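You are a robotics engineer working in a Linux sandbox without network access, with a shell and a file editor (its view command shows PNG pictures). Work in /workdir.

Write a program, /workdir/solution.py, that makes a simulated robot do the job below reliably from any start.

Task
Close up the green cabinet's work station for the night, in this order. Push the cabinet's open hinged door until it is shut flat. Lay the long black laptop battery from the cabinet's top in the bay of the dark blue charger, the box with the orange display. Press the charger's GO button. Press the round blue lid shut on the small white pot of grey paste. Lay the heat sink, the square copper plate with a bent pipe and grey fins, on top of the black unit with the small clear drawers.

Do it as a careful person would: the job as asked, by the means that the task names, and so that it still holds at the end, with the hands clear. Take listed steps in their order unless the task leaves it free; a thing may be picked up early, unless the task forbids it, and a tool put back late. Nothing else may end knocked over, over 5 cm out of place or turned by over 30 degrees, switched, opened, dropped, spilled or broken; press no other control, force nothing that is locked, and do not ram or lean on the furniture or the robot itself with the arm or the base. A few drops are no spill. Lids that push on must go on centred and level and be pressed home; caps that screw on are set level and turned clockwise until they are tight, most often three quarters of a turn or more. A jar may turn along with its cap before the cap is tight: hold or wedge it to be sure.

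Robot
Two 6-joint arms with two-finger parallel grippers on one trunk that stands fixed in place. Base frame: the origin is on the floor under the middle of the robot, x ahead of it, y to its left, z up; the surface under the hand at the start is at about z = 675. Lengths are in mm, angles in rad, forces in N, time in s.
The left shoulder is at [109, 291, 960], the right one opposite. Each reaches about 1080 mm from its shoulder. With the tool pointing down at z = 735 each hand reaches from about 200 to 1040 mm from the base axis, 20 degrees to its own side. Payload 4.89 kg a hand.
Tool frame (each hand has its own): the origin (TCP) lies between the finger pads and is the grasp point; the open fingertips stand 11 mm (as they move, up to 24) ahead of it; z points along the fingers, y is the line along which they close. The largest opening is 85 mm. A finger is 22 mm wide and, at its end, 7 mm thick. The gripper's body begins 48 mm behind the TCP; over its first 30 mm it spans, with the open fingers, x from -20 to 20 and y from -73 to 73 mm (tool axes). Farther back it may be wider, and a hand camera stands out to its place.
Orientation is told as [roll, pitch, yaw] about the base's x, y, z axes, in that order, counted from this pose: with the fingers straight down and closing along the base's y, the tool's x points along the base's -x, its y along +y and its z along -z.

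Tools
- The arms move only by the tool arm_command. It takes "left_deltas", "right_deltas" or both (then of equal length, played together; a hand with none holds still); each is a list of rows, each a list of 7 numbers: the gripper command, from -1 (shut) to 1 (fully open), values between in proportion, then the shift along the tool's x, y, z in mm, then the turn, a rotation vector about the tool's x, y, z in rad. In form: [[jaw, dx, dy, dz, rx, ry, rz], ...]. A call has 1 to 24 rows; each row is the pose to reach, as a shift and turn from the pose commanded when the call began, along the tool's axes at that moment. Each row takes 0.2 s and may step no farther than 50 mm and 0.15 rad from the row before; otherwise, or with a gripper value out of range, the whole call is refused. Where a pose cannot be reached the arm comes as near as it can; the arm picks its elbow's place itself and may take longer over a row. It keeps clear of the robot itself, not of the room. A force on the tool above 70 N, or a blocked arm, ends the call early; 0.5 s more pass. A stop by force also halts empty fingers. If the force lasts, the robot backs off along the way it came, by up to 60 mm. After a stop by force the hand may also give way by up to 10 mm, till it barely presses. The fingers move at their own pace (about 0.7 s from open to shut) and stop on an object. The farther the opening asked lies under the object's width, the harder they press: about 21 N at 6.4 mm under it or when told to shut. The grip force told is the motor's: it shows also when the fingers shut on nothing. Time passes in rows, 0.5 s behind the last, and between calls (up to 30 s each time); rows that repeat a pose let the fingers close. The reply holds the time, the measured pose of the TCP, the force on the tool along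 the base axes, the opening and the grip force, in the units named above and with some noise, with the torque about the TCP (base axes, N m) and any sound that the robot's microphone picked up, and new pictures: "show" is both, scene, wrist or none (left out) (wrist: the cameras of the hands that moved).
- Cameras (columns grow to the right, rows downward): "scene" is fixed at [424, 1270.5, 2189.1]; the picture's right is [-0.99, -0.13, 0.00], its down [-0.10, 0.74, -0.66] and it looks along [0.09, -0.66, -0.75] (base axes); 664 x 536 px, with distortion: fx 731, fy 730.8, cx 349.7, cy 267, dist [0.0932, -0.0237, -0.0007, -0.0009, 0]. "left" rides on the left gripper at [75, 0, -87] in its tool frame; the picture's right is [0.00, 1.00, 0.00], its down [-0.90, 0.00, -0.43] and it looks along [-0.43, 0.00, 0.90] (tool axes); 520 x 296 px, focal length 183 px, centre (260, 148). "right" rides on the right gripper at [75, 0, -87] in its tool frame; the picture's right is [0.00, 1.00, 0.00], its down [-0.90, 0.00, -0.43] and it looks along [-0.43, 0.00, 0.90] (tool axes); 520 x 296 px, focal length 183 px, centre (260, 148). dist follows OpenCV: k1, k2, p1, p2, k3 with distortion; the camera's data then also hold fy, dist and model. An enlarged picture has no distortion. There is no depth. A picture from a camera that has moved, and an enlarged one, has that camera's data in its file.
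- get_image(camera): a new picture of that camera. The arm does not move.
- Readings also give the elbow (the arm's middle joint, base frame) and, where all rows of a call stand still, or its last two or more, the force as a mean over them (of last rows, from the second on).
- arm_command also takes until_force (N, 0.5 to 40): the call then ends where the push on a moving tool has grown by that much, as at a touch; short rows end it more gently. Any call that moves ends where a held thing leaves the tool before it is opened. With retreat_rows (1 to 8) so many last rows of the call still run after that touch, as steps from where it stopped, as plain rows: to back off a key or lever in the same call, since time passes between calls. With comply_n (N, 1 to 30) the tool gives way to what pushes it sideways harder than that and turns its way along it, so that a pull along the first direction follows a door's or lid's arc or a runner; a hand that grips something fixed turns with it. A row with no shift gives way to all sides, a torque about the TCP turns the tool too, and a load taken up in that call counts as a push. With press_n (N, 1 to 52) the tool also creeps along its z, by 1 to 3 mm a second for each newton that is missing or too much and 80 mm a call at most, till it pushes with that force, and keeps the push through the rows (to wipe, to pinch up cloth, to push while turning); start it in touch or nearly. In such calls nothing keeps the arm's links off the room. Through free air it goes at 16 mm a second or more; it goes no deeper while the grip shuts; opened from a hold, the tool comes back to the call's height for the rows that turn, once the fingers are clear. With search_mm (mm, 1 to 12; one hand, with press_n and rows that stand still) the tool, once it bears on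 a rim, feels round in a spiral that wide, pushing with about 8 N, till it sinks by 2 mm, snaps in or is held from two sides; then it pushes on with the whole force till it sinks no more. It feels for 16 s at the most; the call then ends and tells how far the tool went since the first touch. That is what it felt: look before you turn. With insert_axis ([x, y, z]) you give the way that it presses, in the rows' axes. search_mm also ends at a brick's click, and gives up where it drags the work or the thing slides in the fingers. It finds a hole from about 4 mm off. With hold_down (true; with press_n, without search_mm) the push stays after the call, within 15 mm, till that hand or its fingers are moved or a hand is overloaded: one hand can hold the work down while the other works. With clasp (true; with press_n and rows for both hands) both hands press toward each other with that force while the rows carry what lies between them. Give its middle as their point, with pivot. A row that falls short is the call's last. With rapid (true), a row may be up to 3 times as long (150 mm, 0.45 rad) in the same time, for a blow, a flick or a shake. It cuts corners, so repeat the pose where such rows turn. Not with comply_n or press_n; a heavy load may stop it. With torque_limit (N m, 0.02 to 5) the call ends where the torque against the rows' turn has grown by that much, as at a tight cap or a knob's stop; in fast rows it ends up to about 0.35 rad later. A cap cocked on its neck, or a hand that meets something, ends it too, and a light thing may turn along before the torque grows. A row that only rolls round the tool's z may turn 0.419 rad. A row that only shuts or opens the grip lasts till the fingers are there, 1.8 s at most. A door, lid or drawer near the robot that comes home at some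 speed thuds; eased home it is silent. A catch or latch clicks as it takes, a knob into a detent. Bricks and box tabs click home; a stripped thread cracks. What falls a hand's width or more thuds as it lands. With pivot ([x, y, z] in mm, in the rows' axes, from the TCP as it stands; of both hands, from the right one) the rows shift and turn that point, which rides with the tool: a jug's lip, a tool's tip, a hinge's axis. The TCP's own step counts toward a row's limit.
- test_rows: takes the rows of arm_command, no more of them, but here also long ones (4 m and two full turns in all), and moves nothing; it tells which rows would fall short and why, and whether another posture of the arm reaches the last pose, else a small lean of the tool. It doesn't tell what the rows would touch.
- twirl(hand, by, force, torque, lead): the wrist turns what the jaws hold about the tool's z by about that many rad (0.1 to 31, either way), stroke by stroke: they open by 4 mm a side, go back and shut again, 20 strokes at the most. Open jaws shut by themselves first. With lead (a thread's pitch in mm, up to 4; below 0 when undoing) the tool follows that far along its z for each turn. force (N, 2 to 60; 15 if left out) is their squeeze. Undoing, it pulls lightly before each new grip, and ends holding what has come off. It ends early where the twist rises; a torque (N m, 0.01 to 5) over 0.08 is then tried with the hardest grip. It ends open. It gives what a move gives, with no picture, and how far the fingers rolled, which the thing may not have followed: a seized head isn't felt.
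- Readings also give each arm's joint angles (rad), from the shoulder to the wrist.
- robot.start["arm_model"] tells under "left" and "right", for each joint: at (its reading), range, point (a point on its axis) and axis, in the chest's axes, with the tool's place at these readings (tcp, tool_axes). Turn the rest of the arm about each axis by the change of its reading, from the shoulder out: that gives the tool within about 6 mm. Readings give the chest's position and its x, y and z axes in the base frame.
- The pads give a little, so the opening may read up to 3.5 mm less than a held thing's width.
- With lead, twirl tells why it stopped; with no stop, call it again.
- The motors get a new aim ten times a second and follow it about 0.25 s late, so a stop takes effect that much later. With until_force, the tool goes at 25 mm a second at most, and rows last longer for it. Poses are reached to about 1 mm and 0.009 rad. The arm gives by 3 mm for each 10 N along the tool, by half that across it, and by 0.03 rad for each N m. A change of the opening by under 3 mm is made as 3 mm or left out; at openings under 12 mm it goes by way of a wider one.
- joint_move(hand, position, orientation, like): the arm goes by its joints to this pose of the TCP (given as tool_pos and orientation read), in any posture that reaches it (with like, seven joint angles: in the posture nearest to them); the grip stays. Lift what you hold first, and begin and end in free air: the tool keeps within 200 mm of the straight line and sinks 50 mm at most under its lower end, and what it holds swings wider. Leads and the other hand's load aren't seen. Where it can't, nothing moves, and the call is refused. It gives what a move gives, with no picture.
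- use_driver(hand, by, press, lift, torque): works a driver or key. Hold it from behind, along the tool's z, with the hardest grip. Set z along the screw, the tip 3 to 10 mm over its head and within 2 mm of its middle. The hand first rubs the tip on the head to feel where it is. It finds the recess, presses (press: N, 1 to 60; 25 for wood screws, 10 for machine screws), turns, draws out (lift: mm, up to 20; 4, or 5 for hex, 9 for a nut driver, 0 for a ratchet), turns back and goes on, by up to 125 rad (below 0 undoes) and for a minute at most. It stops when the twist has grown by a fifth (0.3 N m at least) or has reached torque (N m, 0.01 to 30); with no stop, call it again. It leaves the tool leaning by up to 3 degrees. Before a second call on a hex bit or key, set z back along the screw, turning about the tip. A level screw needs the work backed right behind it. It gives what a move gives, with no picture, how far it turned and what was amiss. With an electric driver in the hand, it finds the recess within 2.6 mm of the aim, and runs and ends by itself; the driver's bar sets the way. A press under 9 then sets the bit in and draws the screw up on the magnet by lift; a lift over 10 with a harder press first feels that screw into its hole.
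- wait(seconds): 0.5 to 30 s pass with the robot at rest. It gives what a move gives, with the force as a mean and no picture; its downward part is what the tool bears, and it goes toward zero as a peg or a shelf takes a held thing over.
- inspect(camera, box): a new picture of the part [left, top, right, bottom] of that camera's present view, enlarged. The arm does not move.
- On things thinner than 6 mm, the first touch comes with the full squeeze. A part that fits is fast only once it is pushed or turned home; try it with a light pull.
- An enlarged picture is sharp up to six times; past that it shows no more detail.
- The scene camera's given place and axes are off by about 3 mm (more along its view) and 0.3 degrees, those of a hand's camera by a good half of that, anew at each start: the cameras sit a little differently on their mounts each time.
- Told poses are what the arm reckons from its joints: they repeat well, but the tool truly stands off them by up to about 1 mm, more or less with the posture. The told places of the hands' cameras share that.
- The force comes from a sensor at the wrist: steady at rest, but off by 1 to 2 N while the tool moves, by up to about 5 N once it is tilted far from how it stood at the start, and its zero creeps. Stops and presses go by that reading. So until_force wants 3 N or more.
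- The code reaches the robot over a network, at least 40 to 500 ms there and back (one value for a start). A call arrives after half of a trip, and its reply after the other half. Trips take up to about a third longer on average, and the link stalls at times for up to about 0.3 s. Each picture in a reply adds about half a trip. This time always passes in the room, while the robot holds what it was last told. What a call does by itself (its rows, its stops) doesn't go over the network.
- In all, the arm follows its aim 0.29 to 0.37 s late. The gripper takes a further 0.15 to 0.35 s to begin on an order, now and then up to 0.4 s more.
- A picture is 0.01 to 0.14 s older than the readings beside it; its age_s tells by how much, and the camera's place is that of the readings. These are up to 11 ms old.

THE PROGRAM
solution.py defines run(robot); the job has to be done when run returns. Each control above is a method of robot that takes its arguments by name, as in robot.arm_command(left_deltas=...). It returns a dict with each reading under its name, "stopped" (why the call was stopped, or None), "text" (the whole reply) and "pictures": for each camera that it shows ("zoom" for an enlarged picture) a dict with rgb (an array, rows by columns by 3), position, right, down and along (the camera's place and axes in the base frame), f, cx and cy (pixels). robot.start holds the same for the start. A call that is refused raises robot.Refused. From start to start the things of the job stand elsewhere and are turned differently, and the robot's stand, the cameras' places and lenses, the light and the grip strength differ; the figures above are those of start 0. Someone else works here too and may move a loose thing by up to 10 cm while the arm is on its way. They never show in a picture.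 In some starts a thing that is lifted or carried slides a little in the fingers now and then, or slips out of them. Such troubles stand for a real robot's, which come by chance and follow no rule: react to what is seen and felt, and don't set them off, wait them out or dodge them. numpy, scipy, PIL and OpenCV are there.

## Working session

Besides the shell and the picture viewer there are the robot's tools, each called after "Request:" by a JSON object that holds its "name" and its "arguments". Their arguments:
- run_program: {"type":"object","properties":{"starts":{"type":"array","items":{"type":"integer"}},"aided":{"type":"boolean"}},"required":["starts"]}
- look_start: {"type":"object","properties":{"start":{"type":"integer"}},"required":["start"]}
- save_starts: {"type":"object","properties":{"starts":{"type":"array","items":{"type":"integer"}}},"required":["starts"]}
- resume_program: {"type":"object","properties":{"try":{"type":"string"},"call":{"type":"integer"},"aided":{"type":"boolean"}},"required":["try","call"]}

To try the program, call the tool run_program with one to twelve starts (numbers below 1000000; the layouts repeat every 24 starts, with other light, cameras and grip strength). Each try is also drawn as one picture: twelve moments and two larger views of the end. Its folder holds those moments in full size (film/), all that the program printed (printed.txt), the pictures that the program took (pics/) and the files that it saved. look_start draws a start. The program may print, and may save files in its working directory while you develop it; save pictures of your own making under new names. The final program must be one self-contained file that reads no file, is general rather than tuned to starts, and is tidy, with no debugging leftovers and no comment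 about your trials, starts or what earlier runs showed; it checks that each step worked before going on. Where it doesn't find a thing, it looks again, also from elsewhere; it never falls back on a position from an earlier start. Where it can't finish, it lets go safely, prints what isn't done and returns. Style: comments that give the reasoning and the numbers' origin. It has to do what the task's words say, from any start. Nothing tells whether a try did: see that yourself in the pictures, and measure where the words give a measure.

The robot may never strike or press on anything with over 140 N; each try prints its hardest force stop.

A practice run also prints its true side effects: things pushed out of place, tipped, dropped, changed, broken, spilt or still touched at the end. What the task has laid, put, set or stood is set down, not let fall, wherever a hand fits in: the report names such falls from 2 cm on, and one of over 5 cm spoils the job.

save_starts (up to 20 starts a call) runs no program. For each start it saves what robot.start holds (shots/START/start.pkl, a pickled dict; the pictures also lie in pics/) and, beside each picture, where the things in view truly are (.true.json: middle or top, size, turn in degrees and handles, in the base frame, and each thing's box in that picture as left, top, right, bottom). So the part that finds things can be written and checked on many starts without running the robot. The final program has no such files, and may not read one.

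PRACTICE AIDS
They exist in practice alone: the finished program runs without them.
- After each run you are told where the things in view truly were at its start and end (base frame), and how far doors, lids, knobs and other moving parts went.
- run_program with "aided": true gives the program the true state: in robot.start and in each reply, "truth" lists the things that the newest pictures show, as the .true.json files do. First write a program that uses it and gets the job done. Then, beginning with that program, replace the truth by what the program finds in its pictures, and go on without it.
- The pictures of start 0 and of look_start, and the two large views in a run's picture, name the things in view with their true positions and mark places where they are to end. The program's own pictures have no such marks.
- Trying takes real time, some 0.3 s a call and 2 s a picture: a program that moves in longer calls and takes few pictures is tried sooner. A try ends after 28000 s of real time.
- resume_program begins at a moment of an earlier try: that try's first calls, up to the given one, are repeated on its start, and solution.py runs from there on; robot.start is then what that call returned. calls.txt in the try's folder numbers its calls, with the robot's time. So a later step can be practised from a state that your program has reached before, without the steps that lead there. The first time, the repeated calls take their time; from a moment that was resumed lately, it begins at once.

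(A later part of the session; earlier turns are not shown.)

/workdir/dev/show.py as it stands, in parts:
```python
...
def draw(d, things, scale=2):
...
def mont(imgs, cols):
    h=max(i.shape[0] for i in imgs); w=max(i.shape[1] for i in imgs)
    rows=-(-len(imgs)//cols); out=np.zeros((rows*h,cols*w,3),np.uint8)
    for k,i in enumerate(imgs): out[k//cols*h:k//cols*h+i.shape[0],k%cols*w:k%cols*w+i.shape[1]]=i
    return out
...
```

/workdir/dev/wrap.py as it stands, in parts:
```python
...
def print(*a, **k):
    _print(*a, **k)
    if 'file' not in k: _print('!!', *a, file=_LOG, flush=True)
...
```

Request:
{"name": "run_program", "arguments": {"starts": [1,2], "aided": true}}

```text
start 1: the program ran to its end; ended at 452 s after 372 calls; force stops 0; side effects: none; picture: runs/010_start1/film.png
truly, at the start (base frame, mm): green cabinet left door middle [436.0, 243.0, 341.0], turned to 15.0 degrees (shut 0.0, open 100.0); high-capacity spare battery middle [811.0, -3.0, 686.0], turned 91.0 degrees; battery charger bay top [655.0, 50.0, 693.0], turned -90.0 degrees; charge button middle [606.0, -30.0, 707.0], slid to -0.0 (shut 0.0, open 2.0); thermal paste pot middle [731.0, 222.0, 685.0], turned -101.0 degrees; copper heat sink middle [950.0, 260.0, 680.0], turned 21.0 degrees; small parts cabinet top top [920.0, -140.0, 975.0], turned -90.0 degrees
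truly, at the end (base frame, mm): green cabinet left door middle [485.0, 238.0, 341.0], turned to -0.0 degrees (shut 0.0, open 100.0); high-capacity spare battery middle [773.0, 21.0, 690.0], turned 115.0 degrees; battery charger bay top [655.0, 50.0, 693.0], turned -90.0 degrees; charge button middle [606.0, -30.0, 707.0], slid to -0.0 (shut 0.0, open 2.0); thermal paste pot middle [731.0, 222.0, 685.0], turned -101.0 degrees; copper heat sink middle [950.0, 260.0, 680.0], turned 21.0 degrees; second left small parts cabinet drawer middle [915.0, 5.0, 850.0], slid to 0.0 (shut 0.0, open 125.0); third left small parts cabinet drawer middle [915.0, 5.0, 777.0], slid to 0.0 (shut 0.0, open 125.0); laptop processor middle [876.0, -92.0, 761.0], turned -90.0 degrees; battery charger middle [638.0, 50.0, 690.0], turned -90.0 degrees; top left small parts cabinet drawer middle [915.0, 5.0, 923.0], slid to 0.0 (shut 0.0, open 125.0); bottom left small parts cabinet drawer middle [915.0, 5.0, 704.0], slid to 0.0 (shut 0.0, open 125.0); second second small parts cabinet drawer middle [915.0, -92.0, 850.0], slid to 0.0 (shut 0.0, open 125.0); third second small parts cabinet drawer middle [915.0, -92.0, 777.0], slid to 0.0 (shut 0.0, open 125.0); battery charger cord middle [910.0, 146.0, 703.0]; top second small parts cabinet drawer middle [915.0, -92.0, 923.0], slid to 0.0 (shut 0.0, open 125.0)
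truly, parts that move: green cabinet left door turns from 0 (shut) to 100 (open) degrees: 15 at the start, -0 to 15 on the way, -0 at the end; charge button slides from 0 (shut) to 2 (open) mm: -0 at the start, -0 to -0 on the way, -0 at the end; top left small parts cabinet drawer slides from 0 (shut) to 125 (open) mm: 0 at the start, 0 to 0 on the way, 0 at the end; second left small parts cabinet drawer slides from 0 (shut) to 125 (open) mm: 0 at the start, 0 to 0 on the way, 0 at the end; top second small parts cabinet drawer slides from 0 (shut) to 125 (open) mm: 0 at the start, 0 to 0 on the way, 0 at the end; green cabinet right door turns from 0 (shut) to 100 (open) degrees: 0 at the start, 0 to 0 on the way, 0 at the end; third left small parts cabinet drawer slides from 0 (shut) to 125 (open) mm: 0 at the start, 0 to 0 on the way, 0 at the end; second second small parts cabinet drawer slides from 0 (shut) to 125 (open) mm: 0 at the start, 0 to 0 on the way, 0 at the end
lay the battery in the charger: the battery doesn't go into the bay
lay the battery in the charger: the battery doesn't go into the bay
lay the battery in the charger: the battery doesn't go into the bay
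lay the battery in the charger: no grasp on the battery
lay the battery in the charger: the battery doesn't go into the bay
lay the battery in the charger: the battery doesn't go into the bay
lay the battery in the charger: the battery doesn't go into the bay
lay the battery in the charger: the battery doesn't go into the bay
Not done: lay the battery in the charger, press GO, press the lid on the pot, lay the heat sink on the unit, withdraw

start 2: the program ran to its end; ended at 224 s after 182 calls; force stops 0; side effects: none; picture: runs/010_start2/film.png
truly, at the start (base frame, mm): green cabinet left door middle [436.0, 393.0, 341.0], turned to 15.0 degrees (shut 0.0, open 100.0); high-capacity spare battery middle [797.0, 183.0, 684.0], turned -114.0 degrees; battery charger bay top [654.0, 200.0, 693.0], turned -90.0 degrees; charge button middle [606.0, 120.0, 707.0], slid to -0.0 (shut 0.0, open 2.0); thermal paste pot middle [521.0, 322.0, 685.0], turned -140.0 degrees; copper heat sink middle [834.0, 413.0, 680.0], turned -168.0 degrees; small parts cabinet top top [920.0, 10.0, 975.0], turned -90.0 degrees
truly, at the end (base frame, mm): green cabinet left door middle [485.0, 388.0, 341.0], turned to -0.0 degrees (shut 0.0, open 100.0); high-capacity spare battery middle [797.0, 233.0, 684.0], turned -114.0 degrees; battery charger bay top [654.0, 200.0, 693.0], turned -90.0 degrees; charge button middle [606.0, 120.0, 707.0], slid to -0.0 (shut 0.0, open 2.0); thermal paste pot middle [521.0, 322.0, 685.0], turned -140.0 degrees; copper heat sink middle [834.0, 413.0, 680.0], turned -168.0 degrees; battery charger cord middle [895.0, 315.0, 706.0]; wireless card middle [881.0, 155.0, 761.0], turned -90.0 degrees; second left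 small parts cabinet drawer middle [915.0, 155.0, 850.0], slid to 0.0 (shut 0.0, open 125.0); third left small parts cabinet drawer middle [915.0, 155.0, 777.0], slid to 0.0 (shut 0.0, open 125.0); wireless card middle [917.0, 155.0, 761.0], turned -90.0 degrees; top left small parts cabinet drawer middle [915.0, 155.0, 923.0], slid to 0.0 (shut 0.0, open 125.0); bottom left small parts cabinet drawer middle [915.0, 155.0, 704.0], slid to -0.0 (shut 0.0, open 125.0); two-gigabyte memory module middle [917.0, 172.0, 688.0], turned 0.0 degrees; battery charger plug middle [1044.0, 300.0, 860.0], turned -90.0 degrees; two-gigabyte memory module middle [917.0, 138.0, 688.0], turned 0.0 degrees
truly, parts that move: green cabinet left door turns from 0 (shut) to 100 (open) degrees: 15 at the start, -0 to 15 on the way, -0 at the end; charge button slides from 0 (shut) to 2 (open) mm: -0 at the start, -0 to -0 on the way, -0 at the end; top left small parts cabinet drawer slides from 0 (shut) to 125 (open) mm: 0 at the start, 0 to 0 on the way, 0 at the end; second left small parts cabinet drawer slides from 0 (shut) to 125 (open) mm: 0 at the start, 0 to 0 on the way, 0 at the end; top second small parts cabinet drawer slides from 0 (shut) to 125 (open) mm: 0 at the start, 0 to 0 on the way, 0 at the end; green cabinet right door turns from 0 (shut) to 100 (open) degrees: 0 at the start, 0 to 0 on the way, 0 at the end; third left small parts cabinet drawer slides from 0 (shut) to 125 (open) mm: 0 at the start, 0 to 0 on the way, 0 at the end; second second small parts cabinet drawer slides from 0 (shut) to 125 (open) mm: 0 at the start, 0 to 0 on the way, 0 at the end
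lay the battery in the charger: stopped in row 3 (left hand): the held thing left the tool; the commanded pose is now the measured one
lay the battery in the charger: no grasp on the battery
lay the battery in the charger: no grasp on the battery
lay the battery in the charger: no grasp on the battery
lay the battery in the charger: no grasp on the battery
lay the battery in the charger: no grasp on the battery
lay the battery in the charger: no grasp on the battery
lay the battery in the charger: no grasp on the battery
Not done: lay the battery in the charger, press GO, press the lid on the pot, lay the heat sink on the unit, withdraw
```

```bash
cd /workdir; sed -n 26,90p runs/010_start1/log.txt | cut -c1-190 | sed 's/seat_battery>//'
```

```text
      search lid [702.0 318.9 675.0 0.0 0.0 -0.2] err [ 2.  -1.1  0. ] yaw -90.0 tilt 0
      search heat sink [939.1 215.5 675.0 0.0 0.0 19.8] err [ 4.1 -1.9  0.5] yaw 21.0 tilt 0
19 29.3 locate>travel>move 6 [664.7 49.2 878.8 0.1 -0.3 -0.1] F [0.3, -0.3, 0.1] w 85.2 0.2 
20 locate>measure>look inspect {'camera': 'left', 'box': [131, 20, 387, 166]}
      search charger [639.9 48.6 675.0 0.0 0.0 -0.2] err [ 1.9 -1.4  0. ] yaw -90.0 tilt 0
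      fit charger [640.2 49.1 675.2 -0.2 -0.0 -0.2] err [ 2.2 -0.8  0.2] yaw -90.0 tilt 0
21 31.5 locate>travel>move 4 [745.9 -6.7 843.7 0.4 -29.9 -0.2] F [0.4, -1.1, -0.6] w 85.2 0.0 
22 locate>measure>look inspect {'camera': 'left', 'box': [135, 25, 375, 161]}
      search battery [805.3 -4.5 675.0 0.0 0.0 87.8] err [-5.7 -1.5 -1.5] yaw 91.0 tilt 4
      fit battery [813.2 -3.8 676.3 5.6 0.1 91.0] err [ 3.1 -0.7 -0.3] yaw 91.0 tilt 4
23 34.1 take>drag>travel>move 2 [764.1 -4.4 779.0 -0.2 -34.4 1.0] F [1.0, -1.0, -0.1] w 76.4 0.1 
24 35.3 take>drag>move 2 [803.5 -4.6 720.1 -0.3 -34.6 1.2] F [0.5, -0.9, -0.2] w 76.4 0.1 
25 37.0 take>drag>feel>move 4 [805.2 -3.8 713.6 -0.5 -34.8 1.4] F [1.6, -1.0, 1.0] w 76.4 1.0 TOUCH
26 40.6 take>drag>press 11 [764.2 11.5 713.0 -0.6 -34.5 21.7] F [3.4, -2.0, 15.6] w 74.0 6.2 
27 42.0 take>drag>move 3 [731.0 1.6 764.4 0.7 -34.1 20.4] F [0.6, -1.4, -0.5] w 77.2 0.1 
28 44.0 take>drag>locate>travel>move 6 [759.8 16.2 854.1 -0.1 -15.1 0.0] F [0.3, -0.6, -0.5] w 77.2 0.0 
29 45.7 take>drag>locate>travel>grip 3 [759.8 15.9 854.4 -0.2 -15.2 -0.1] F [0.4, -0.7, -0.4] w 85.2 0.1 
30 take>drag>locate>measure>look inspect {'camera': 'left', 'box': [143, 17, 387, 156]}
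      search battery [772.1 10.6 675.0 0.0 0.0 111.8] err [ 0.1 -0.4 -1.5] yaw 112.0 tilt 4
      fit battery [771.6 11.5 677.2 9.9 0.5 111.8] err [1.1 1.2 0.6] yaw 112.0 tilt 4
31 48.7 take>travel>move 10 [769.5 66.8 783.8 -10.3 -20.0 -64.6] F [1.0, -0.7, 0.7] w 66.4 0.1 
32 take>measure>look inspect {'camera': 'left', 'box': [67, 0, 450, 217]}
      search battery [773.1 10.2 675.0 0.0 0.0 111.8] err [ 1.1 -0.8 -1.5] yaw 112.0 tilt 4
      fit battery [771.2 16.8 676.4 -1.7 -0.6 112.0] err [-1.   5.6 -0.1] yaw 112.0 tilt 4
33 50.5 take>travel>move 4 [756.6 44.8 787.4 1.4 -9.3 -68.2] F [0.7, -0.2, 0.1] w 66.0 0.1 
34 take>measure>look inspect {'camera': 'left', 'box': [55, 0, 463, 232]}
      search battery [773.0 10.6 675.0 0.0 0.0 111.8] err [ 1.  -0.4 -1.5] yaw 112.0 tilt 4
      fit battery [770.7 16.1 675.5 -0.4 -0.6 112.1] err [-1.3  5.  -1. ] yaw 112.0 tilt 4
35 52.1 take>move 3 [761.3 38.6 737.7 0.6 -9.4 -68.1] F [0.4, -0.4, 0.2] w 66.0 0.1 
36 54.5 take>feel>move 8 [762.5 33.7 707.5 0.6 -9.4 -68.0] F [0.8, -0.3, 0.4] w 66.0 0.1 
37 56.3 take>grip 3 [763.0 33.7 707.7 0.3 -9.5 -67.9] F [1.0, -0.1, 0.2] w 50.4 35.3 
38 57.6 carry>move 2 [762.8 33.7 741.5 0.2 -9.1 -68.0] F [0.2, 0.0, -4.5] w 50.4 35.3 
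39 59.6 carry>travel>move 6 [656.8 103.9 749.1 0.2 -10.5 -90.1] F [0.6, -0.4, -2.5] w 50.4 35.2 
40 align>look inspect {'camera': 'left', 'box': [54, 15, 407, 216]}
      fit battery [656.5 76.3 718.8 0.3 5.3 -89.4] err [ 0.5 -3.6  2.3] yaw 90.0 tilt 5
      fit charger [637.9 48.5 675.4 -0.1 -0.0 -0.3] err [-0.1 -1.5  0.4] yaw -90.0 tilt 0
41 60.9 move 2 [655.7 78.4 743.5 0.0 -15.7 -90.7] F [0.4, 0.0, -2.7] w 50.4 35.2 
42 61.9 settle>move 1 [654.2 78.7 736.4 0.3 -16.0 -91.3] F [0.7, -0.3, -2.5] w 50.4 34.9 
43 62.8 settle>move 1 [655.3 79.2 736.8 -0.2 -16.1 -90.6] F [0.5, 0.0, -2.3] w 50.4 35.1 
44 63.8 settle>move 1 [655.7 78.3 737.5 0.3 -15.7 -91.3] F [0.7, -0.3, -2.4] w 50.4 34.7 
45 64.8 settle>move 1 [655.7 78.5 736.3 -0.2 -15.8 -90.6] F [0.7, -0.2, -2.7] w 50.4 34.7 
46 65.7 settle>move 1 [655.0 79.5 737.5 0.1 -16.1 -90.7] F [0.6, 0.0, -2.5] w 50.4 34.8 
47 67.2 feel>move 5 [655.3 78.8 728.2 0.1 -15.9 -91.0] F [1.0, 0.0, -0.6] w 50.4 34.9 TOUCH
48 68.2 move 1 [654.9 78.5 744.6 0.1 -16.0 -91.2] F [0.8, 0.0, -2.9] w 50.4 34.9 
49 69.3 carry>travel>move 2 [658.1 114.6 745.1 0.1 -15.8 -90.7] F [0.6, 0.0, -3.0] w 50.4 34.7 
50 align>look inspect {'camera': 'left', 'box': [66, 38, 384, 219]}
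      fit battery [656.6 85.9 719.2 0.3 1.7 -89.7] err [-0.5 -2.4  4.7] yaw 90.0 tilt 2
      fit charger [638.0 48.0 675.5 -0.1 -0.0 -0.3] err [-0.  -2.   0.5] yaw -90.0 tilt 0
51 70.7 move 2 [658.0 78.4 740.3 -0.3 -17.7 -91.2] F [0.6, -0.1, -2.5] w 50.4 35.1 
52 71.6 settle>move 1 [659.1 78.4 736.2 0.0 -17.7 -91.3] F [-0.2, -1.0, 2.4] w 50.1 35.1 
53 72.7 feel>move 6 [659.1 78.5 736.2 -0.2 -17.9 -91.2] F [1.2, -0.4, -0.8] w 50.1 34.7 TOUCH
54 73.6 move 1 [659.0 78.1 742.0 0.0 -17.1 -91.2] F [0.2, -0.2, -2.6] w 50.1 34.4 
55 74.8 carry>travel>move 2 [659.1 113.3 741.8 -0.2 -17.7 -91.2] F [0.5, 0.0, -2.6] w 50.1 35.0 
56 align>look inspect {'camera': 'left', 'box': [60, 37, 383, 220]}
      fit battery [656.7 88.0 718.2 0.2 1.1 -90.3] err [-1.3  1.8  7.7] yaw 89.0 tilt 1
      fit charger [638.3 48.5 675.6 -0.1 -0.0 -0.3] err [ 0.3 -1.5  0.6] yaw -90.0 tilt 0
57 76.1 move 2 [659.1 75.4 739.1 -0.4 -18.9 -91.0] F [0.6, 0.0, -2.7] w 50.1 35.2 
58 77.0 settle>move 1 [659.9 75.2 735.8 -0.1 -18.9 -91.1] F [-2.4, -0.9, 5.3] w 50.1 34.8 
59 78.0 settle>move 1 [659.8 75.3 735.7 0.2 -19.1 -91.2] F [-3.5, -1.6, 12.8] w 50.1 34.8 
60 79.0 settle>move 1 [659.9 75.3 735.6 0.0 -19.3 -91.1] F [-3.2, -0.1, 19.1] w 50.1 35.2 
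61 79.9 settle>move 1 [660.1 75.4 735.3 -0.5 -19.4 -90.8] F [-3.8, -1.4, 25.4] w 50.1 34.7 
62 80.9 settle>move 1 [660.3 75.3 735.1 -0.7 -19.2 -90.7] F [-3.4, -0.1, 31.3] w 50.1 34.8 
63 82.0 feel>move 6 [659.6 75.9 733.7 -0.9 -18.6 -90.8] F [0.6, -0.3, -2.6] w 50.1 34.6 TOUCH
64 82.9 move 1 [658.0 75.3 741.2 -1.0 -18.3 -90.7] F [0.5, 0.0, -3.0] w 50.1 35.5 
!! lay the battery in the charger: the battery doesn't go into the bay
```

```bash
cd /workdir; sed -n 28,75p runs/010_start2/log.txt | cut -c1-220 | sed 's/seat_battery>//'
```

```text
19 30.5 locate>travel>move 6 [662.4 200.9 879.6 0.1 0.0 0.1] F [0.0, 0.2, 0.7] w 85.2 0.0 
20 locate>measure>look inspect {'camera': 'left', 'box': [133, 21, 387, 166]}
      search charger [635.4 200.3 675.0 0.0 0.0 -0.1] err [-1.6  0.3  0. ] yaw -90.0 tilt 0
      fit charger [636.9 201.1 674.7 -0.1 -0.0 0.5] err [-0.1  1.1 -0.3] yaw -90.0 tilt 0
21 32.7 locate>travel>move 4 [737.4 184.3 843.2 0.1 -30.0 -0.1] F [-1.2, 1.4, 1.5] w 85.2 0.1 
22 locate>measure>look inspect {'camera': 'left', 'box': [125, 11, 374, 152]}
      search battery [793.4 185.1 675.0 0.0 0.0 67.9] err [-3.6  2.1  0.5] yaw -114.0 tilt 0
      fit battery [796.5 184.3 674.0 4.5 -0.2 66.0] err [ 0.2  0.9 -0.5] yaw -114.0 tilt 0
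23 35.3 take>drag>travel>move 4 [762.2 199.4 774.7 0.5 -35.7 -24.3] F [-1.1, 0.7, 1.1] w 76.3 0.1 
24 36.4 take>drag>move 2 [798.0 182.7 717.3 -0.2 -35.5 -23.9] F [-1.5, 0.5, 1.4] w 76.3 0.0 
25 37.9 take>drag>feel>move 4 [798.9 183.1 711.9 -0.1 -35.6 -23.9] F [-1.2, 0.3, 2.1] w 76.3 0.5 TOUCH
26 40.8 take>drag>press 11 [799.3 231.7 711.0 -0.3 -36.0 -24.0] F [-0.5, -4.3, 12.2] w 78.7 4.2 
27 42.0 take>drag>move 3 [773.6 244.6 754.4 0.9 -35.0 -24.2] F [-1.0, 0.6, 1.1] w 76.3 0.1 stopped in row 3 (left hand): the held thing left the tool; the commanded pose is now the measured one
!! lay the battery in the charger: stopped in row 3 (left hand): the held thing left the tool; the commanded pose is now the measured one
28 43.1 recover>move 2 [747.2 256.2 795.6 0.9 -35.0 -24.2] F [-1.1, 1.2, 1.0] w 76.3 0.2 
29 45.5 survey>overview>travel>move 8 [644.3 379.1 1057.1 -0.1 -0.3 -0.3] F [0.2, -0.1, -0.4] w 76.3 0.0 
30 47.2 survey>overview>travel>grip 3 [644.3 379.1 1057.1 -0.1 -0.2 -0.3] F [0.1, -0.1, 0.1] w 85.2 0.1 
31 survey>overview>look get_image {'camera': 'left'}
      search charger [635.9 200.4 675.0 0.0 0.0 -0.1] err [-1.1  0.4  0. ] yaw -90.0 tilt 0
      search battery [793.5 235.1 675.0 0.0 0.0 67.9] err [-3.5  2.1  0.5] yaw -114.0 tilt 0
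      search pot [521.2 323.2 675.0 0.0 0.0 -0.1] err [0.2 1.2 0. ] yaw -140.0 tilt 0
      search lid [699.1 470.3 675.0 0.0 0.0 -0.1] err [-0.9  0.3  0. ] yaw -90.0 tilt 0
      search heat sink [859.0 454.9 675.0 0.0 0.0 189.9] err [3.  2.5 0.5] yaw -168.0 tilt 0
32 50.8 locate>travel>move 6 [657.6 186.1 879.3 0.0 0.2 -29.8] F [-0.1, 0.3, 0.2] w 85.2 0.1 
33 locate>measure>look inspect {'camera': 'left', 'box': [98, 0, 428, 188]}
      search charger [637.4 201.8 675.0 0.0 0.0 -0.1] err [0.4 1.8 0. ] yaw -90.0 tilt 0
      fit charger [637.3 201.6 675.7 -0.1 -0.0 0.3] err [0.3 1.6 0.7] yaw -90.0 tilt 0
34 53.0 locate>travel>move 4 [782.2 241.0 852.5 -0.3 -14.6 -29.9] F [-0.5, 0.3, 0.5] w 85.2 0.0 
35 locate>measure>look inspect {'camera': 'left', 'box': [144, 26, 380, 161]}
      search battery [795.6 233.1 675.0 0.0 0.0 63.9] err [-1.4  0.1  0.5] yaw -114.0 tilt 0
      fit battery [797.3 235.0 673.7 5.8 -0.0 65.8] err [ 1.1  1.6 -0.9] yaw -114.0 tilt 0
36 56.5 take>travel>move 12 [827.8 276.4 781.1 -6.0 -19.9 -112.5] F [0.0, -1.0, -0.4] w 66.3 0.0 
37 take>measure>look inspect {'camera': 'left', 'box': [66, 0, 448, 217]}
      search battery [798.2 234.7 675.0 0.0 0.0 67.9] err [1.2 1.7 0.5] yaw -114.0 tilt 0
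      fit battery [798.8 234.3 675.8 -0.2 -0.0 66.0] err [1.8 1.3 1.3] yaw -114.0 tilt 0
38 58.2 take>travel>move 3 [812.4 265.1 786.2 0.3 -9.7 -113.8] F [0.0, 0.0, 0.2] w 66.3 0.0 
39 take>measure>look inspect {'camera': 'left', 'box': [53, 0, 463, 233]}
      search battery [798.8 234.3 675.0 0.0 0.0 67.9] err [1.8 1.3 0.5] yaw -114.0 tilt 0
      fit battery [797.4 232.0 675.1 0.1 -0.7 65.7] err [ 0.3 -1.1  0.6] yaw -114.0 tilt 0
40 59.6 take>travel>move 2 [818.4 276.0 785.3 0.1 -19.3 -114.4] F [-0.7, -0.8, -0.4] w 66.3 0.1 
41 take>measure>look inspect {'camera': 'left', 'box': [66, 0, 445, 216]}
      search battery [797.4 235.9 675.0 0.0 0.0 67.9] err [0.4 2.9 0.5] yaw -114.0 tilt 0
      fit battery [797.4 234.7 674.9 0.1 0.0 65.8] err [0.4 1.7 0.4] yaw -114.0 tilt 0
42 61.0 take>travel>move 2 [810.5 265.5 785.0 -0.1 -10.2 -114.3] F [0.1, -0.1, -0.3] w 66.3 0.1 
43 take>measure>look inspect {'camera': 'left', 'box': [55, 0, 463, 232]}
      search battery [797.4 232.7 675.0 0.0 0.0 67.9] err [ 0.4 -0.3  0.5] yaw -114.0 tilt 0
      fit battery [797.3 231.8 675.3 0.1 -0.8 65.7] err [ 0.3 -1.3  0.8] yaw -114.0 tilt 0
44 62.5 take>travel>move 2 [818.0 276.6 785.0 -0.2 -19.1 -114.2] F [-0.1, -0.5, -0.2] w 66.3 0.1 
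```

```bash
cd /workdir; cat > dev/tru.py <<'E'
# tru.py out cols scale files... : overlays the true poses (yellow) and belief (magenta)
import sys,pickle,cv2,numpy as np
sys.path.insert(0,'/workdir/dev'); import main as M, show as S
out,cols,scale=sys.argv[1],int(sys.argv[2]),float(sys.argv[3])
imgs=[]
for f in sys.argv[4:]:
    d=pickle.load(open(f,'rb'))
    imgs.append(S.draw(d,[],scale*520/d['rgb'].shape[1]))
    print(f,d['rgb'].shape,[t for t in d['truth'] or [] if 'spare' in t['name']])
cv2.imwrite(out,S.mont(imgs,cols)[...,::-1])
E
python3 dev/tru.py pics/a.png 2 1.5 runs/010_start1/p0{22,30,34,40,50,56}.pkl
```

```text
runs/010_start1/p022.pkl (296, 520, 3) [{'name': 'high-capacity spare battery', 'centre': [811.0, -3.0, 686.0], 'size': [208.0, 50.0, 19.0], 'yaw': 91.0, 'tilt': 4, 'foot_top_z': [675.0, 698.0]}]
runs/010_start1/p030.pkl (296, 520, 3) [{'name': 'high-capacity spare battery', 'centre': [772.0, 11.0, 686.0], 'size': [208.0, 50.0, 19.0], 'yaw': 112.0, 'tilt': 4, 'foot_top_z': [675.0, 697.0]}]
runs/010_start1/p034.pkl (296, 520, 3) [{'name': 'high-capacity spare battery', 'centre': [772.0, 11.0, 686.0], 'size': [208.0, 50.0, 19.0], 'yaw': 112.0, 'tilt': 4, 'foot_top_z': [675.0, 697.0]}]
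runs/010_start1/p040.pkl (296, 520, 3) [{'name': 'high-capacity spare battery', 'centre': [656.0, 79.0, 726.0], 'size': [208.0, 50.0, 19.0], 'yaw': 90.0, 'tilt': 5, 'foot_top_z': [707.0, 744.0]}]
runs/010_start1/p050.pkl (296, 520, 3) [{'name': 'high-capacity spare battery', 'centre': [657.0, 88.0, 724.0], 'size': [208.0, 50.0, 19.0], 'yaw': 90.0, 'tilt': 2, 'foot_top_z': [712.0, 735.0]}]
runs/010_start1/p056.pkl (296, 520, 3) [{'name': 'high-capacity spare battery', 'centre': [658.0, 86.0, 720.0], 'size': [208.0, 50.0, 19.0], 'yaw': 89.0, 'tilt': 1, 'foot_top_z': [710.0, 731.0]}]
```

View /workdir/pics/a.png

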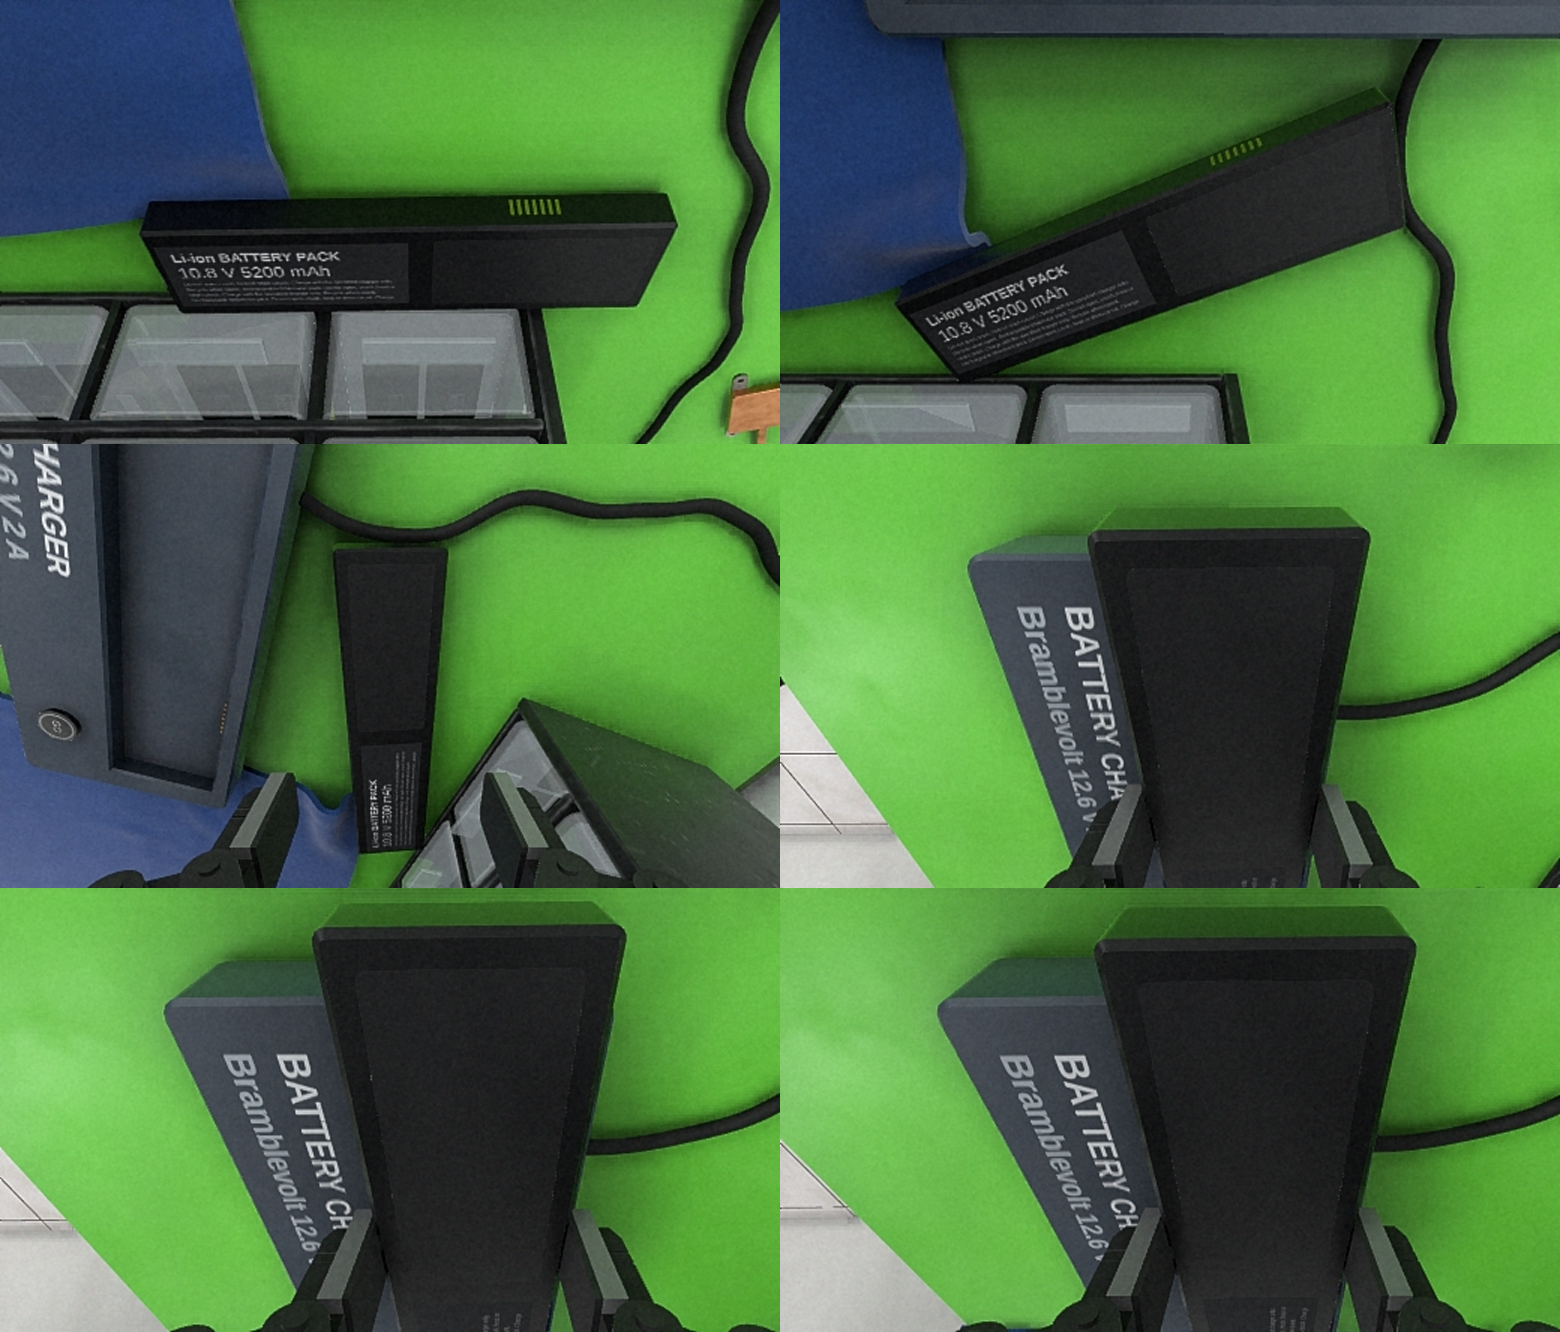

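```bash
cd /workdir; grep -A4 "take>grip" runs/010_start1/log.txt | grep -E "grip 3|fit" | cut -c1-170; python3 - <<'E'
import pickle,glob
for f in sorted(glob.glob('runs/010_start1/p*.pkl')):
    d=pickle.load(open(f,'rb'))
    if d['load']:
        t=[t for t in d['truth'] if 'spare' in t['name']][0]
        import numpy as np
        print(f[-8:],np.round(d['hand'][:3],1),np.degrees(d['hand'][3:]).round(1),t['centre'],t['yaw'],t['tilt'],t['foot_top_z'])
E
```

```text
37 56.3 seat_battery>take>grip 3 [763.0 33.7 707.7 0.3 -9.5 -67.9] F [1.0, -0.1, 0.2] w 50.4 35.3 
      fit battery [656.5 76.3 718.8 0.3 5.3 -89.4] err [ 0.5 -3.6  2.3] yaw 90.0 tilt 5
82 110.0 seat_battery>take>grip 3 [765.0 30.9 712.3 -1.8 -9.7 -67.7] F [0.5, -0.1, 0.4] w 50.1 35.5 
      fit battery [655.2 79.7 719.3 0.4 4.7 -90.0] err [-0.9 -2.1  4.8] yaw 90.0 tilt 5
130 168.9 seat_battery>take>grip 3 [763.7 31.8 708.5 1.4 -8.8 -67.1] F [0.4, -0.9, 0.2] w 50.8 35.7 
      fit battery [657.7 83.5 717.2 0.3 6.7 -89.1] err [ 0.6  0.4 -0.4] yaw 91.0 tilt 7
198 246.7 seat_battery>take>grip 3 [767.6 29.9 711.4 -2.3 -8.4 -65.8] F [0.5, -1.2, 0.2] w 50.4 35.9 
      fit battery [655.3 86.1 720.5 0.2 4.6 -90.0] err [-0.7 -1.7  3. ] yaw 90.0 tilt 5
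251 310.1 seat_battery>take>grip 3 [767.4 31.3 712.0 -2.0 -8.4 -65.6] F [0.5, -0.8, 0.7] w 50.4 35.7 
      fit battery [656.3 84.8 719.9 0.0 5.9 -90.1] err [-0.7 -2.2  2.3] yaw 90.0 tilt 5
294 362.5 seat_battery>take>grip 3 [766.9 32.7 710.5 -2.0 -8.7 -65.2] F [0.0, -0.3, 1.0] w 50.4 35.5 
      fit battery [656.3 84.6 719.5 0.5 5.6 -89.9] err [ 0.3 -2.3  1.9] yaw 90.0 tilt 6
342 419.3 seat_battery>take>grip 3 [767.5 34.9 712.2 -2.8 -8.3 -65.0] F [0.6, -0.8, 0.8] w 50.1 35.5 
      fit battery [655.5 85.6 719.1 0.5 5.1 -89.9] err [ 0.4 -1.2  2.6] yaw 90.0 tilt 5
p040.pkl [656.8 103.9 749.1] [  0.2 -10.5 -90.1] [656.0, 79.0, 726.0] 90.0 5 [707.0, 744.0]
p050.pkl [658.1 114.6 745.1] [  0.1 -15.8 -90.7] [657.0, 88.0, 724.0] 90.0 2 [712.0, 735.0]
p056.pkl [659.1 113.3 741.8] [ -0.2 -17.7 -91.2] [658.0, 86.0, 720.0] 89.0 1 [710.0, 731.0]
p085.pkl [656.1 102.3 748.8] [  0.6 -11.  -90.2] [656.0, 81.0, 724.0] 90.0 5 [705.0, 743.0]
p095.pkl [656.8 108.2 743.9] [  0.2 -15.9 -89.8] [656.0, 85.0, 721.0] 90.0 0 [711.0, 731.0]
p104.pkl [658.1 108.  742.5] [  0.  -18.3 -90.3] [658.0, 84.0, 721.0] 90.0 2 [708.0, 734.0]
p133.pkl [656.9 103.6 748.5] [  0.  -10.6 -89.8] [657.0, 82.0, 727.0] 91.0 7 [705.0, 749.0]
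p143.pkl [657.8 108.  746.3] [  0.  -17.5 -90.7] [657.0, 84.0, 728.0] 90.0 2 [717.0, 738.0]
p151.pkl [659.5 111.2 744.4] [ -0.4 -20.5 -91.4] [658.0, 87.0, 726.0] 89.0 1 [716.0, 736.0]
p201.pkl [656.3 103.7 750.1] [  0.  -10.6 -90.4] [656.0, 87.0, 727.0] 90.0 5 [709.0, 745.0]
p211.pkl [657.  103.8 745.9] [  0.  -15.4 -90.8] [656.0, 85.0, 724.0] 90.0 0 [715.0, 734.0]
p221.pkl [657.2 102.9 743.6] [ -0.5 -17.9 -90.5] [656.0, 83.0, 723.0] 90.0 3 [708.0, 737.0]
p254.pkl [657.7 103.  750. ] [  0.4 -10.5 -90.5] [657.0, 86.0, 727.0] 90.0 5 [708.0, 745.0]
p261.pkl [659.1 105.1 745.3] [  0.5 -16.5 -90.9] [659.0, 85.0, 724.0] 90.0 1 [712.0, 735.0]
p270.pkl [660.3 104.7 743.2] [  0.2 -18.5 -90.7] [660.0, 84.0, 722.0] 90.0 1 [711.0, 733.0]
p297.pkl [656.6 102.2 748.8] [  0.5 -10.8 -90.5] [656.0, 86.0, 727.0] 90.0 6 [708.0, 747.0]
p306.pkl [658.3 103.2 744.8] [  0.  -16.7 -90.8] [657.0, 85.0, 725.0] 90.0 1 [714.0, 735.0]
p316.pkl [659.4 103.1 741.6] [ -0.5 -18.2 -91. ] [658.0, 84.0, 721.0] 89.0 0 [711.0, 732.0]
p345.pkl [655.8 102.9 749.1] [  0.4 -10.3 -90.2] [655.0, 86.0, 726.0] 90.0 5 [707.0, 744.0]
p352.pkl [656.7 102.4 745.8] [ -0.2 -15.4 -90.3] [656.0, 84.0, 724.0] 90.0 1 [714.0, 734.0]
p358.pkl [657.5 103.1 742.7] [ -0.4 -18.  -90.4] [656.0, 83.0, 722.0] 90.0 3 [707.0, 736.0]
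```

```bash
cd /workdir; cat > solution.py <<'E'
import numpy as np
from scipy.spatial.transform import Rotation as Ro
F=np.diag([-1.,1,-1])
def run(robot):
    r=robot.start
    P=np.array(r['left_tool_pos']); M=Ro.from_euler('xyz',r['left_orientation']).as_matrix()@F
    def go(ps,yaw=-90,tag='',**k):
        nonlocal P,M
        rows=[]
        n=len(ps)
        M1=Ro.from_euler('xyz',[0,0,np.radians(yaw)]).as_matrix()@F
        rv=Ro.from_matrix(M.T@M1).as_rotvec()
        for i,p in enumerate(ps): rows.append([0.2,*((np.array(p)-P)@M),*(rv*(i+1)/n)])
        r=robot.arm_command(left_deltas=np.array(rows).tolist(),**k)
        P=np.array(ps[-1],float); M=M1
        print(tag,np.round(np.array(r['left_tool_pos'])-P,1),np.round(np.degrees(r['left_orientation'])-[0,0,yaw],2),r['stopped'])
        return r
    go(list(np.linspace(P,(655,200,800),21)[1:]),tag='far')
    for k in range(4): go([P],tag='stay')
    for k in range(2): go([P]*4,tag='stay4')
    for k in range(3): go([P+(0.5,0,0)],tag='x.5')
    for k in range(3): go([P+(0,0,-3)],tag='z-3')
    for k in range(3): go([P+(0,0,3)],tag='z+3')
    for k in range(3): go([P+(0,0,-4),P+(0,0,-8),P+(0,0,-12)],tag='feel',until_force=4)
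    for k in range(3): go([P+(0,20,10)],tag='y20')
    for k in range(3): go([P+(0,-20,0)]*3,tag='y-20 x3')
    for k in range(3): go([P],yaw=-90+.3*(k+1),tag='yaw')
    for k in range(2):
        r=robot.wait(seconds=1); print('wait',np.round(np.array(r['left_tool_pos'])-P,1),np.round(np.degrees(r['left_orientation']),2))
E
python3 -c "import solution"
```

```text
(no output)
```

Request:
{"name": "run_program", "arguments": {"starts": [1]}}

```text
start 1: the program ran to its end; ended at 38 s after 30 calls; force stops 0; side effects: none; picture: runs/011_start1/film.png
truly, at the start (base frame, mm): green cabinet left door middle [436.0, 243.0, 341.0], turned to 15.0 degrees (shut 0.0, open 100.0); high-capacity spare battery middle [811.0, -3.0, 686.0], turned 91.0 degrees; battery charger bay top [655.0, 50.0, 693.0], turned -90.0 degrees; charge button middle [606.0, -30.0, 707.0], slid to -0.0 (shut 0.0, open 2.0); thermal paste pot middle [731.0, 222.0, 685.0], turned -101.0 degrees; copper heat sink middle [950.0, 260.0, 680.0], turned 21.0 degrees; small parts cabinet top top [920.0, -140.0, 975.0], turned -90.0 degrees
truly, at the end (base frame, mm): green cabinet left door middle [436.0, 243.0, 341.0], turned to 15.0 degrees (shut 0.0, open 100.0); high-capacity spare battery middle [811.0, -3.0, 686.0], turned 91.0 degrees; battery charger bay top [655.0, 50.0, 693.0], turned -90.0 degrees; charge button middle [606.0, -30.0, 707.0], slid to -0.0 (shut 0.0, open 2.0); thermal paste pot middle [731.0, 222.0, 685.0], turned -101.0 degrees; copper heat sink middle [950.0, 260.0, 680.0], turned 21.0 degrees; small parts cabinet top top [920.0, -140.0, 975.0], turned -90.0 degrees; plastic paste spreader middle [583.0, 264.0, 678.0], turned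 -10.0 degrees; paste pot lid middle [700.0, 320.0, 680.0], turned -90.0 degrees; battery charger middle [638.0, 50.0, 690.0], turned -90.0 degrees; battery charger cord middle [910.0, 145.0, 703.0]; wireless card middle [881.0, 5.0, 761.0], turned -90.0 degrees; third left small parts cabinet drawer middle [915.0, 5.0, 777.0], slid to 0.0 (shut 0.0, open 125.0); second left small parts cabinet drawer middle [915.0, 5.0, 850.0], slid to 0.0 (shut 0.0, open 125.0); bottom left small parts cabinet drawer middle [915.0, 5.0, 704.0], slid to 0.0 (shut 0.0, open 125.0); top left small parts cabinet drawer middle [915.0, 5.0, 923.0], slid to 0.0 (shut 0.0, open 125.0)
truly, parts that move: green cabinet left door turns from 0 (shut) to 100 (open) degrees: 15 at the start, 15 to 15 on the way, 15 at the end; charge button slides from 0 (shut) to 2 (open) mm: -0 at the start, -0 to -0 on the way, -0 at the end; third left small parts cabinet drawer slides from 0 (shut) to 125 (open) mm: 0 at the start, 0 to 0 on the way, 0 at the end; second left small parts cabinet drawer slides from 0 (shut) to 125 (open) mm: 0 at the start, 0 to 0 on the way, 0 at the end; bottom left small parts cabinet drawer slides from 0 (shut) to 125 (open) mm: 0 at the start, 0 to 0 on the way, 0 at the end; top left small parts cabinet drawer slides from 0 (shut) to 125 (open) mm: 0 at the start, 0 to 0 on the way, 0 at the end
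far [-0.3  0.   0.2] [-0.11 -0.11 -0.01] None
stay [-0.3  0.  -0.4] [ 0.   -0.11  0.1 ] None
stay [-0.3  0.  -0.3] [ 0.   -0.11  0.1 ] None
stay [-0.2  0.  -0.4] [ 0.   -0.11  0.1 ] None
stay [-0.2  0.  -0.4] [ 0.   -0.11  0.1 ] None
stay4 [-0.3  0.  -0.4] [ 0.   -0.11  0.1 ] None
stay4 [-0.2  0.  -0.3] [ 0.   -0.11  0.1 ] None
x.5 [-0.2  0.5 -0.5] [ 0.   -0.11  0.1 ] None
x.5 [-0.8  0.3 -0.3] [ 0.   -0.11  0.1 ] None
x.5 [-0.2  0.9 -0.2] [ 0.   -0.11  0.1 ] None
z-3 [-0.2  0.6 -0.4] [ 0.   -0.11  0.1 ] None
z-3 [-0.4  0.6 -0.3] [ 0.   -0.11  0.1 ] None
z-3 [-0.4  0.8 -0.5] [ 0.   -0.11  0.1 ] None
z+3 [-0.4  0.6 -0.6] [ 0.   -0.11  0.1 ] None
z+3 [-0.3  0.8 -0.4] [ 0.   -0.11  0.1 ] None
z+3 [-0.5  0.6 -0.3] [ 0.   -0.11  0.1 ] None
feel [-0.3  0.7  0.1] [ 0.   -0.11  0.1 ] None
feel [-0.2  0.7 -0.1] [ 0.   -0.11  0.1 ] None
feel [ 0.   0.7 -0.1] [ 0.   -0.11  0.1 ] None
y20 [-0.3 -0.2 -0.5] [ 0.   -0.11  0.1 ] None
y20 [-0.6  0.  -0.2] [ 0.   -0.11  0.1 ] None
y20 [-0.8  0.1 -0.2] [ 0.   -0.11  0.1 ] None
y-20 x3 [-0.7  0.5 -0.1] [ 0.   -0.11  0.1 ] None
y-20 x3 [ 0.   0.3 -0.1] [ 0.   -0.11  0.1 ] None
y-20 x3 [0.  0.7 0. ] [ 0.   -0.11  0.1 ] None
yaw [0.1 0.8 0.1] [ 0.   -0.11 -0.2 ] None
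yaw [0.1 0.8 0.1] [ 0.   -0.11  0.02] None
yaw [0.1 0.8 0.1] [ 0.   -0.11 -0.28] None
wait [0.1 0.8 0.1] [  0.    -0.11 -89.38]
wait [0.1 0.8 0.1] [  0.    -0.11 -88.87]
```

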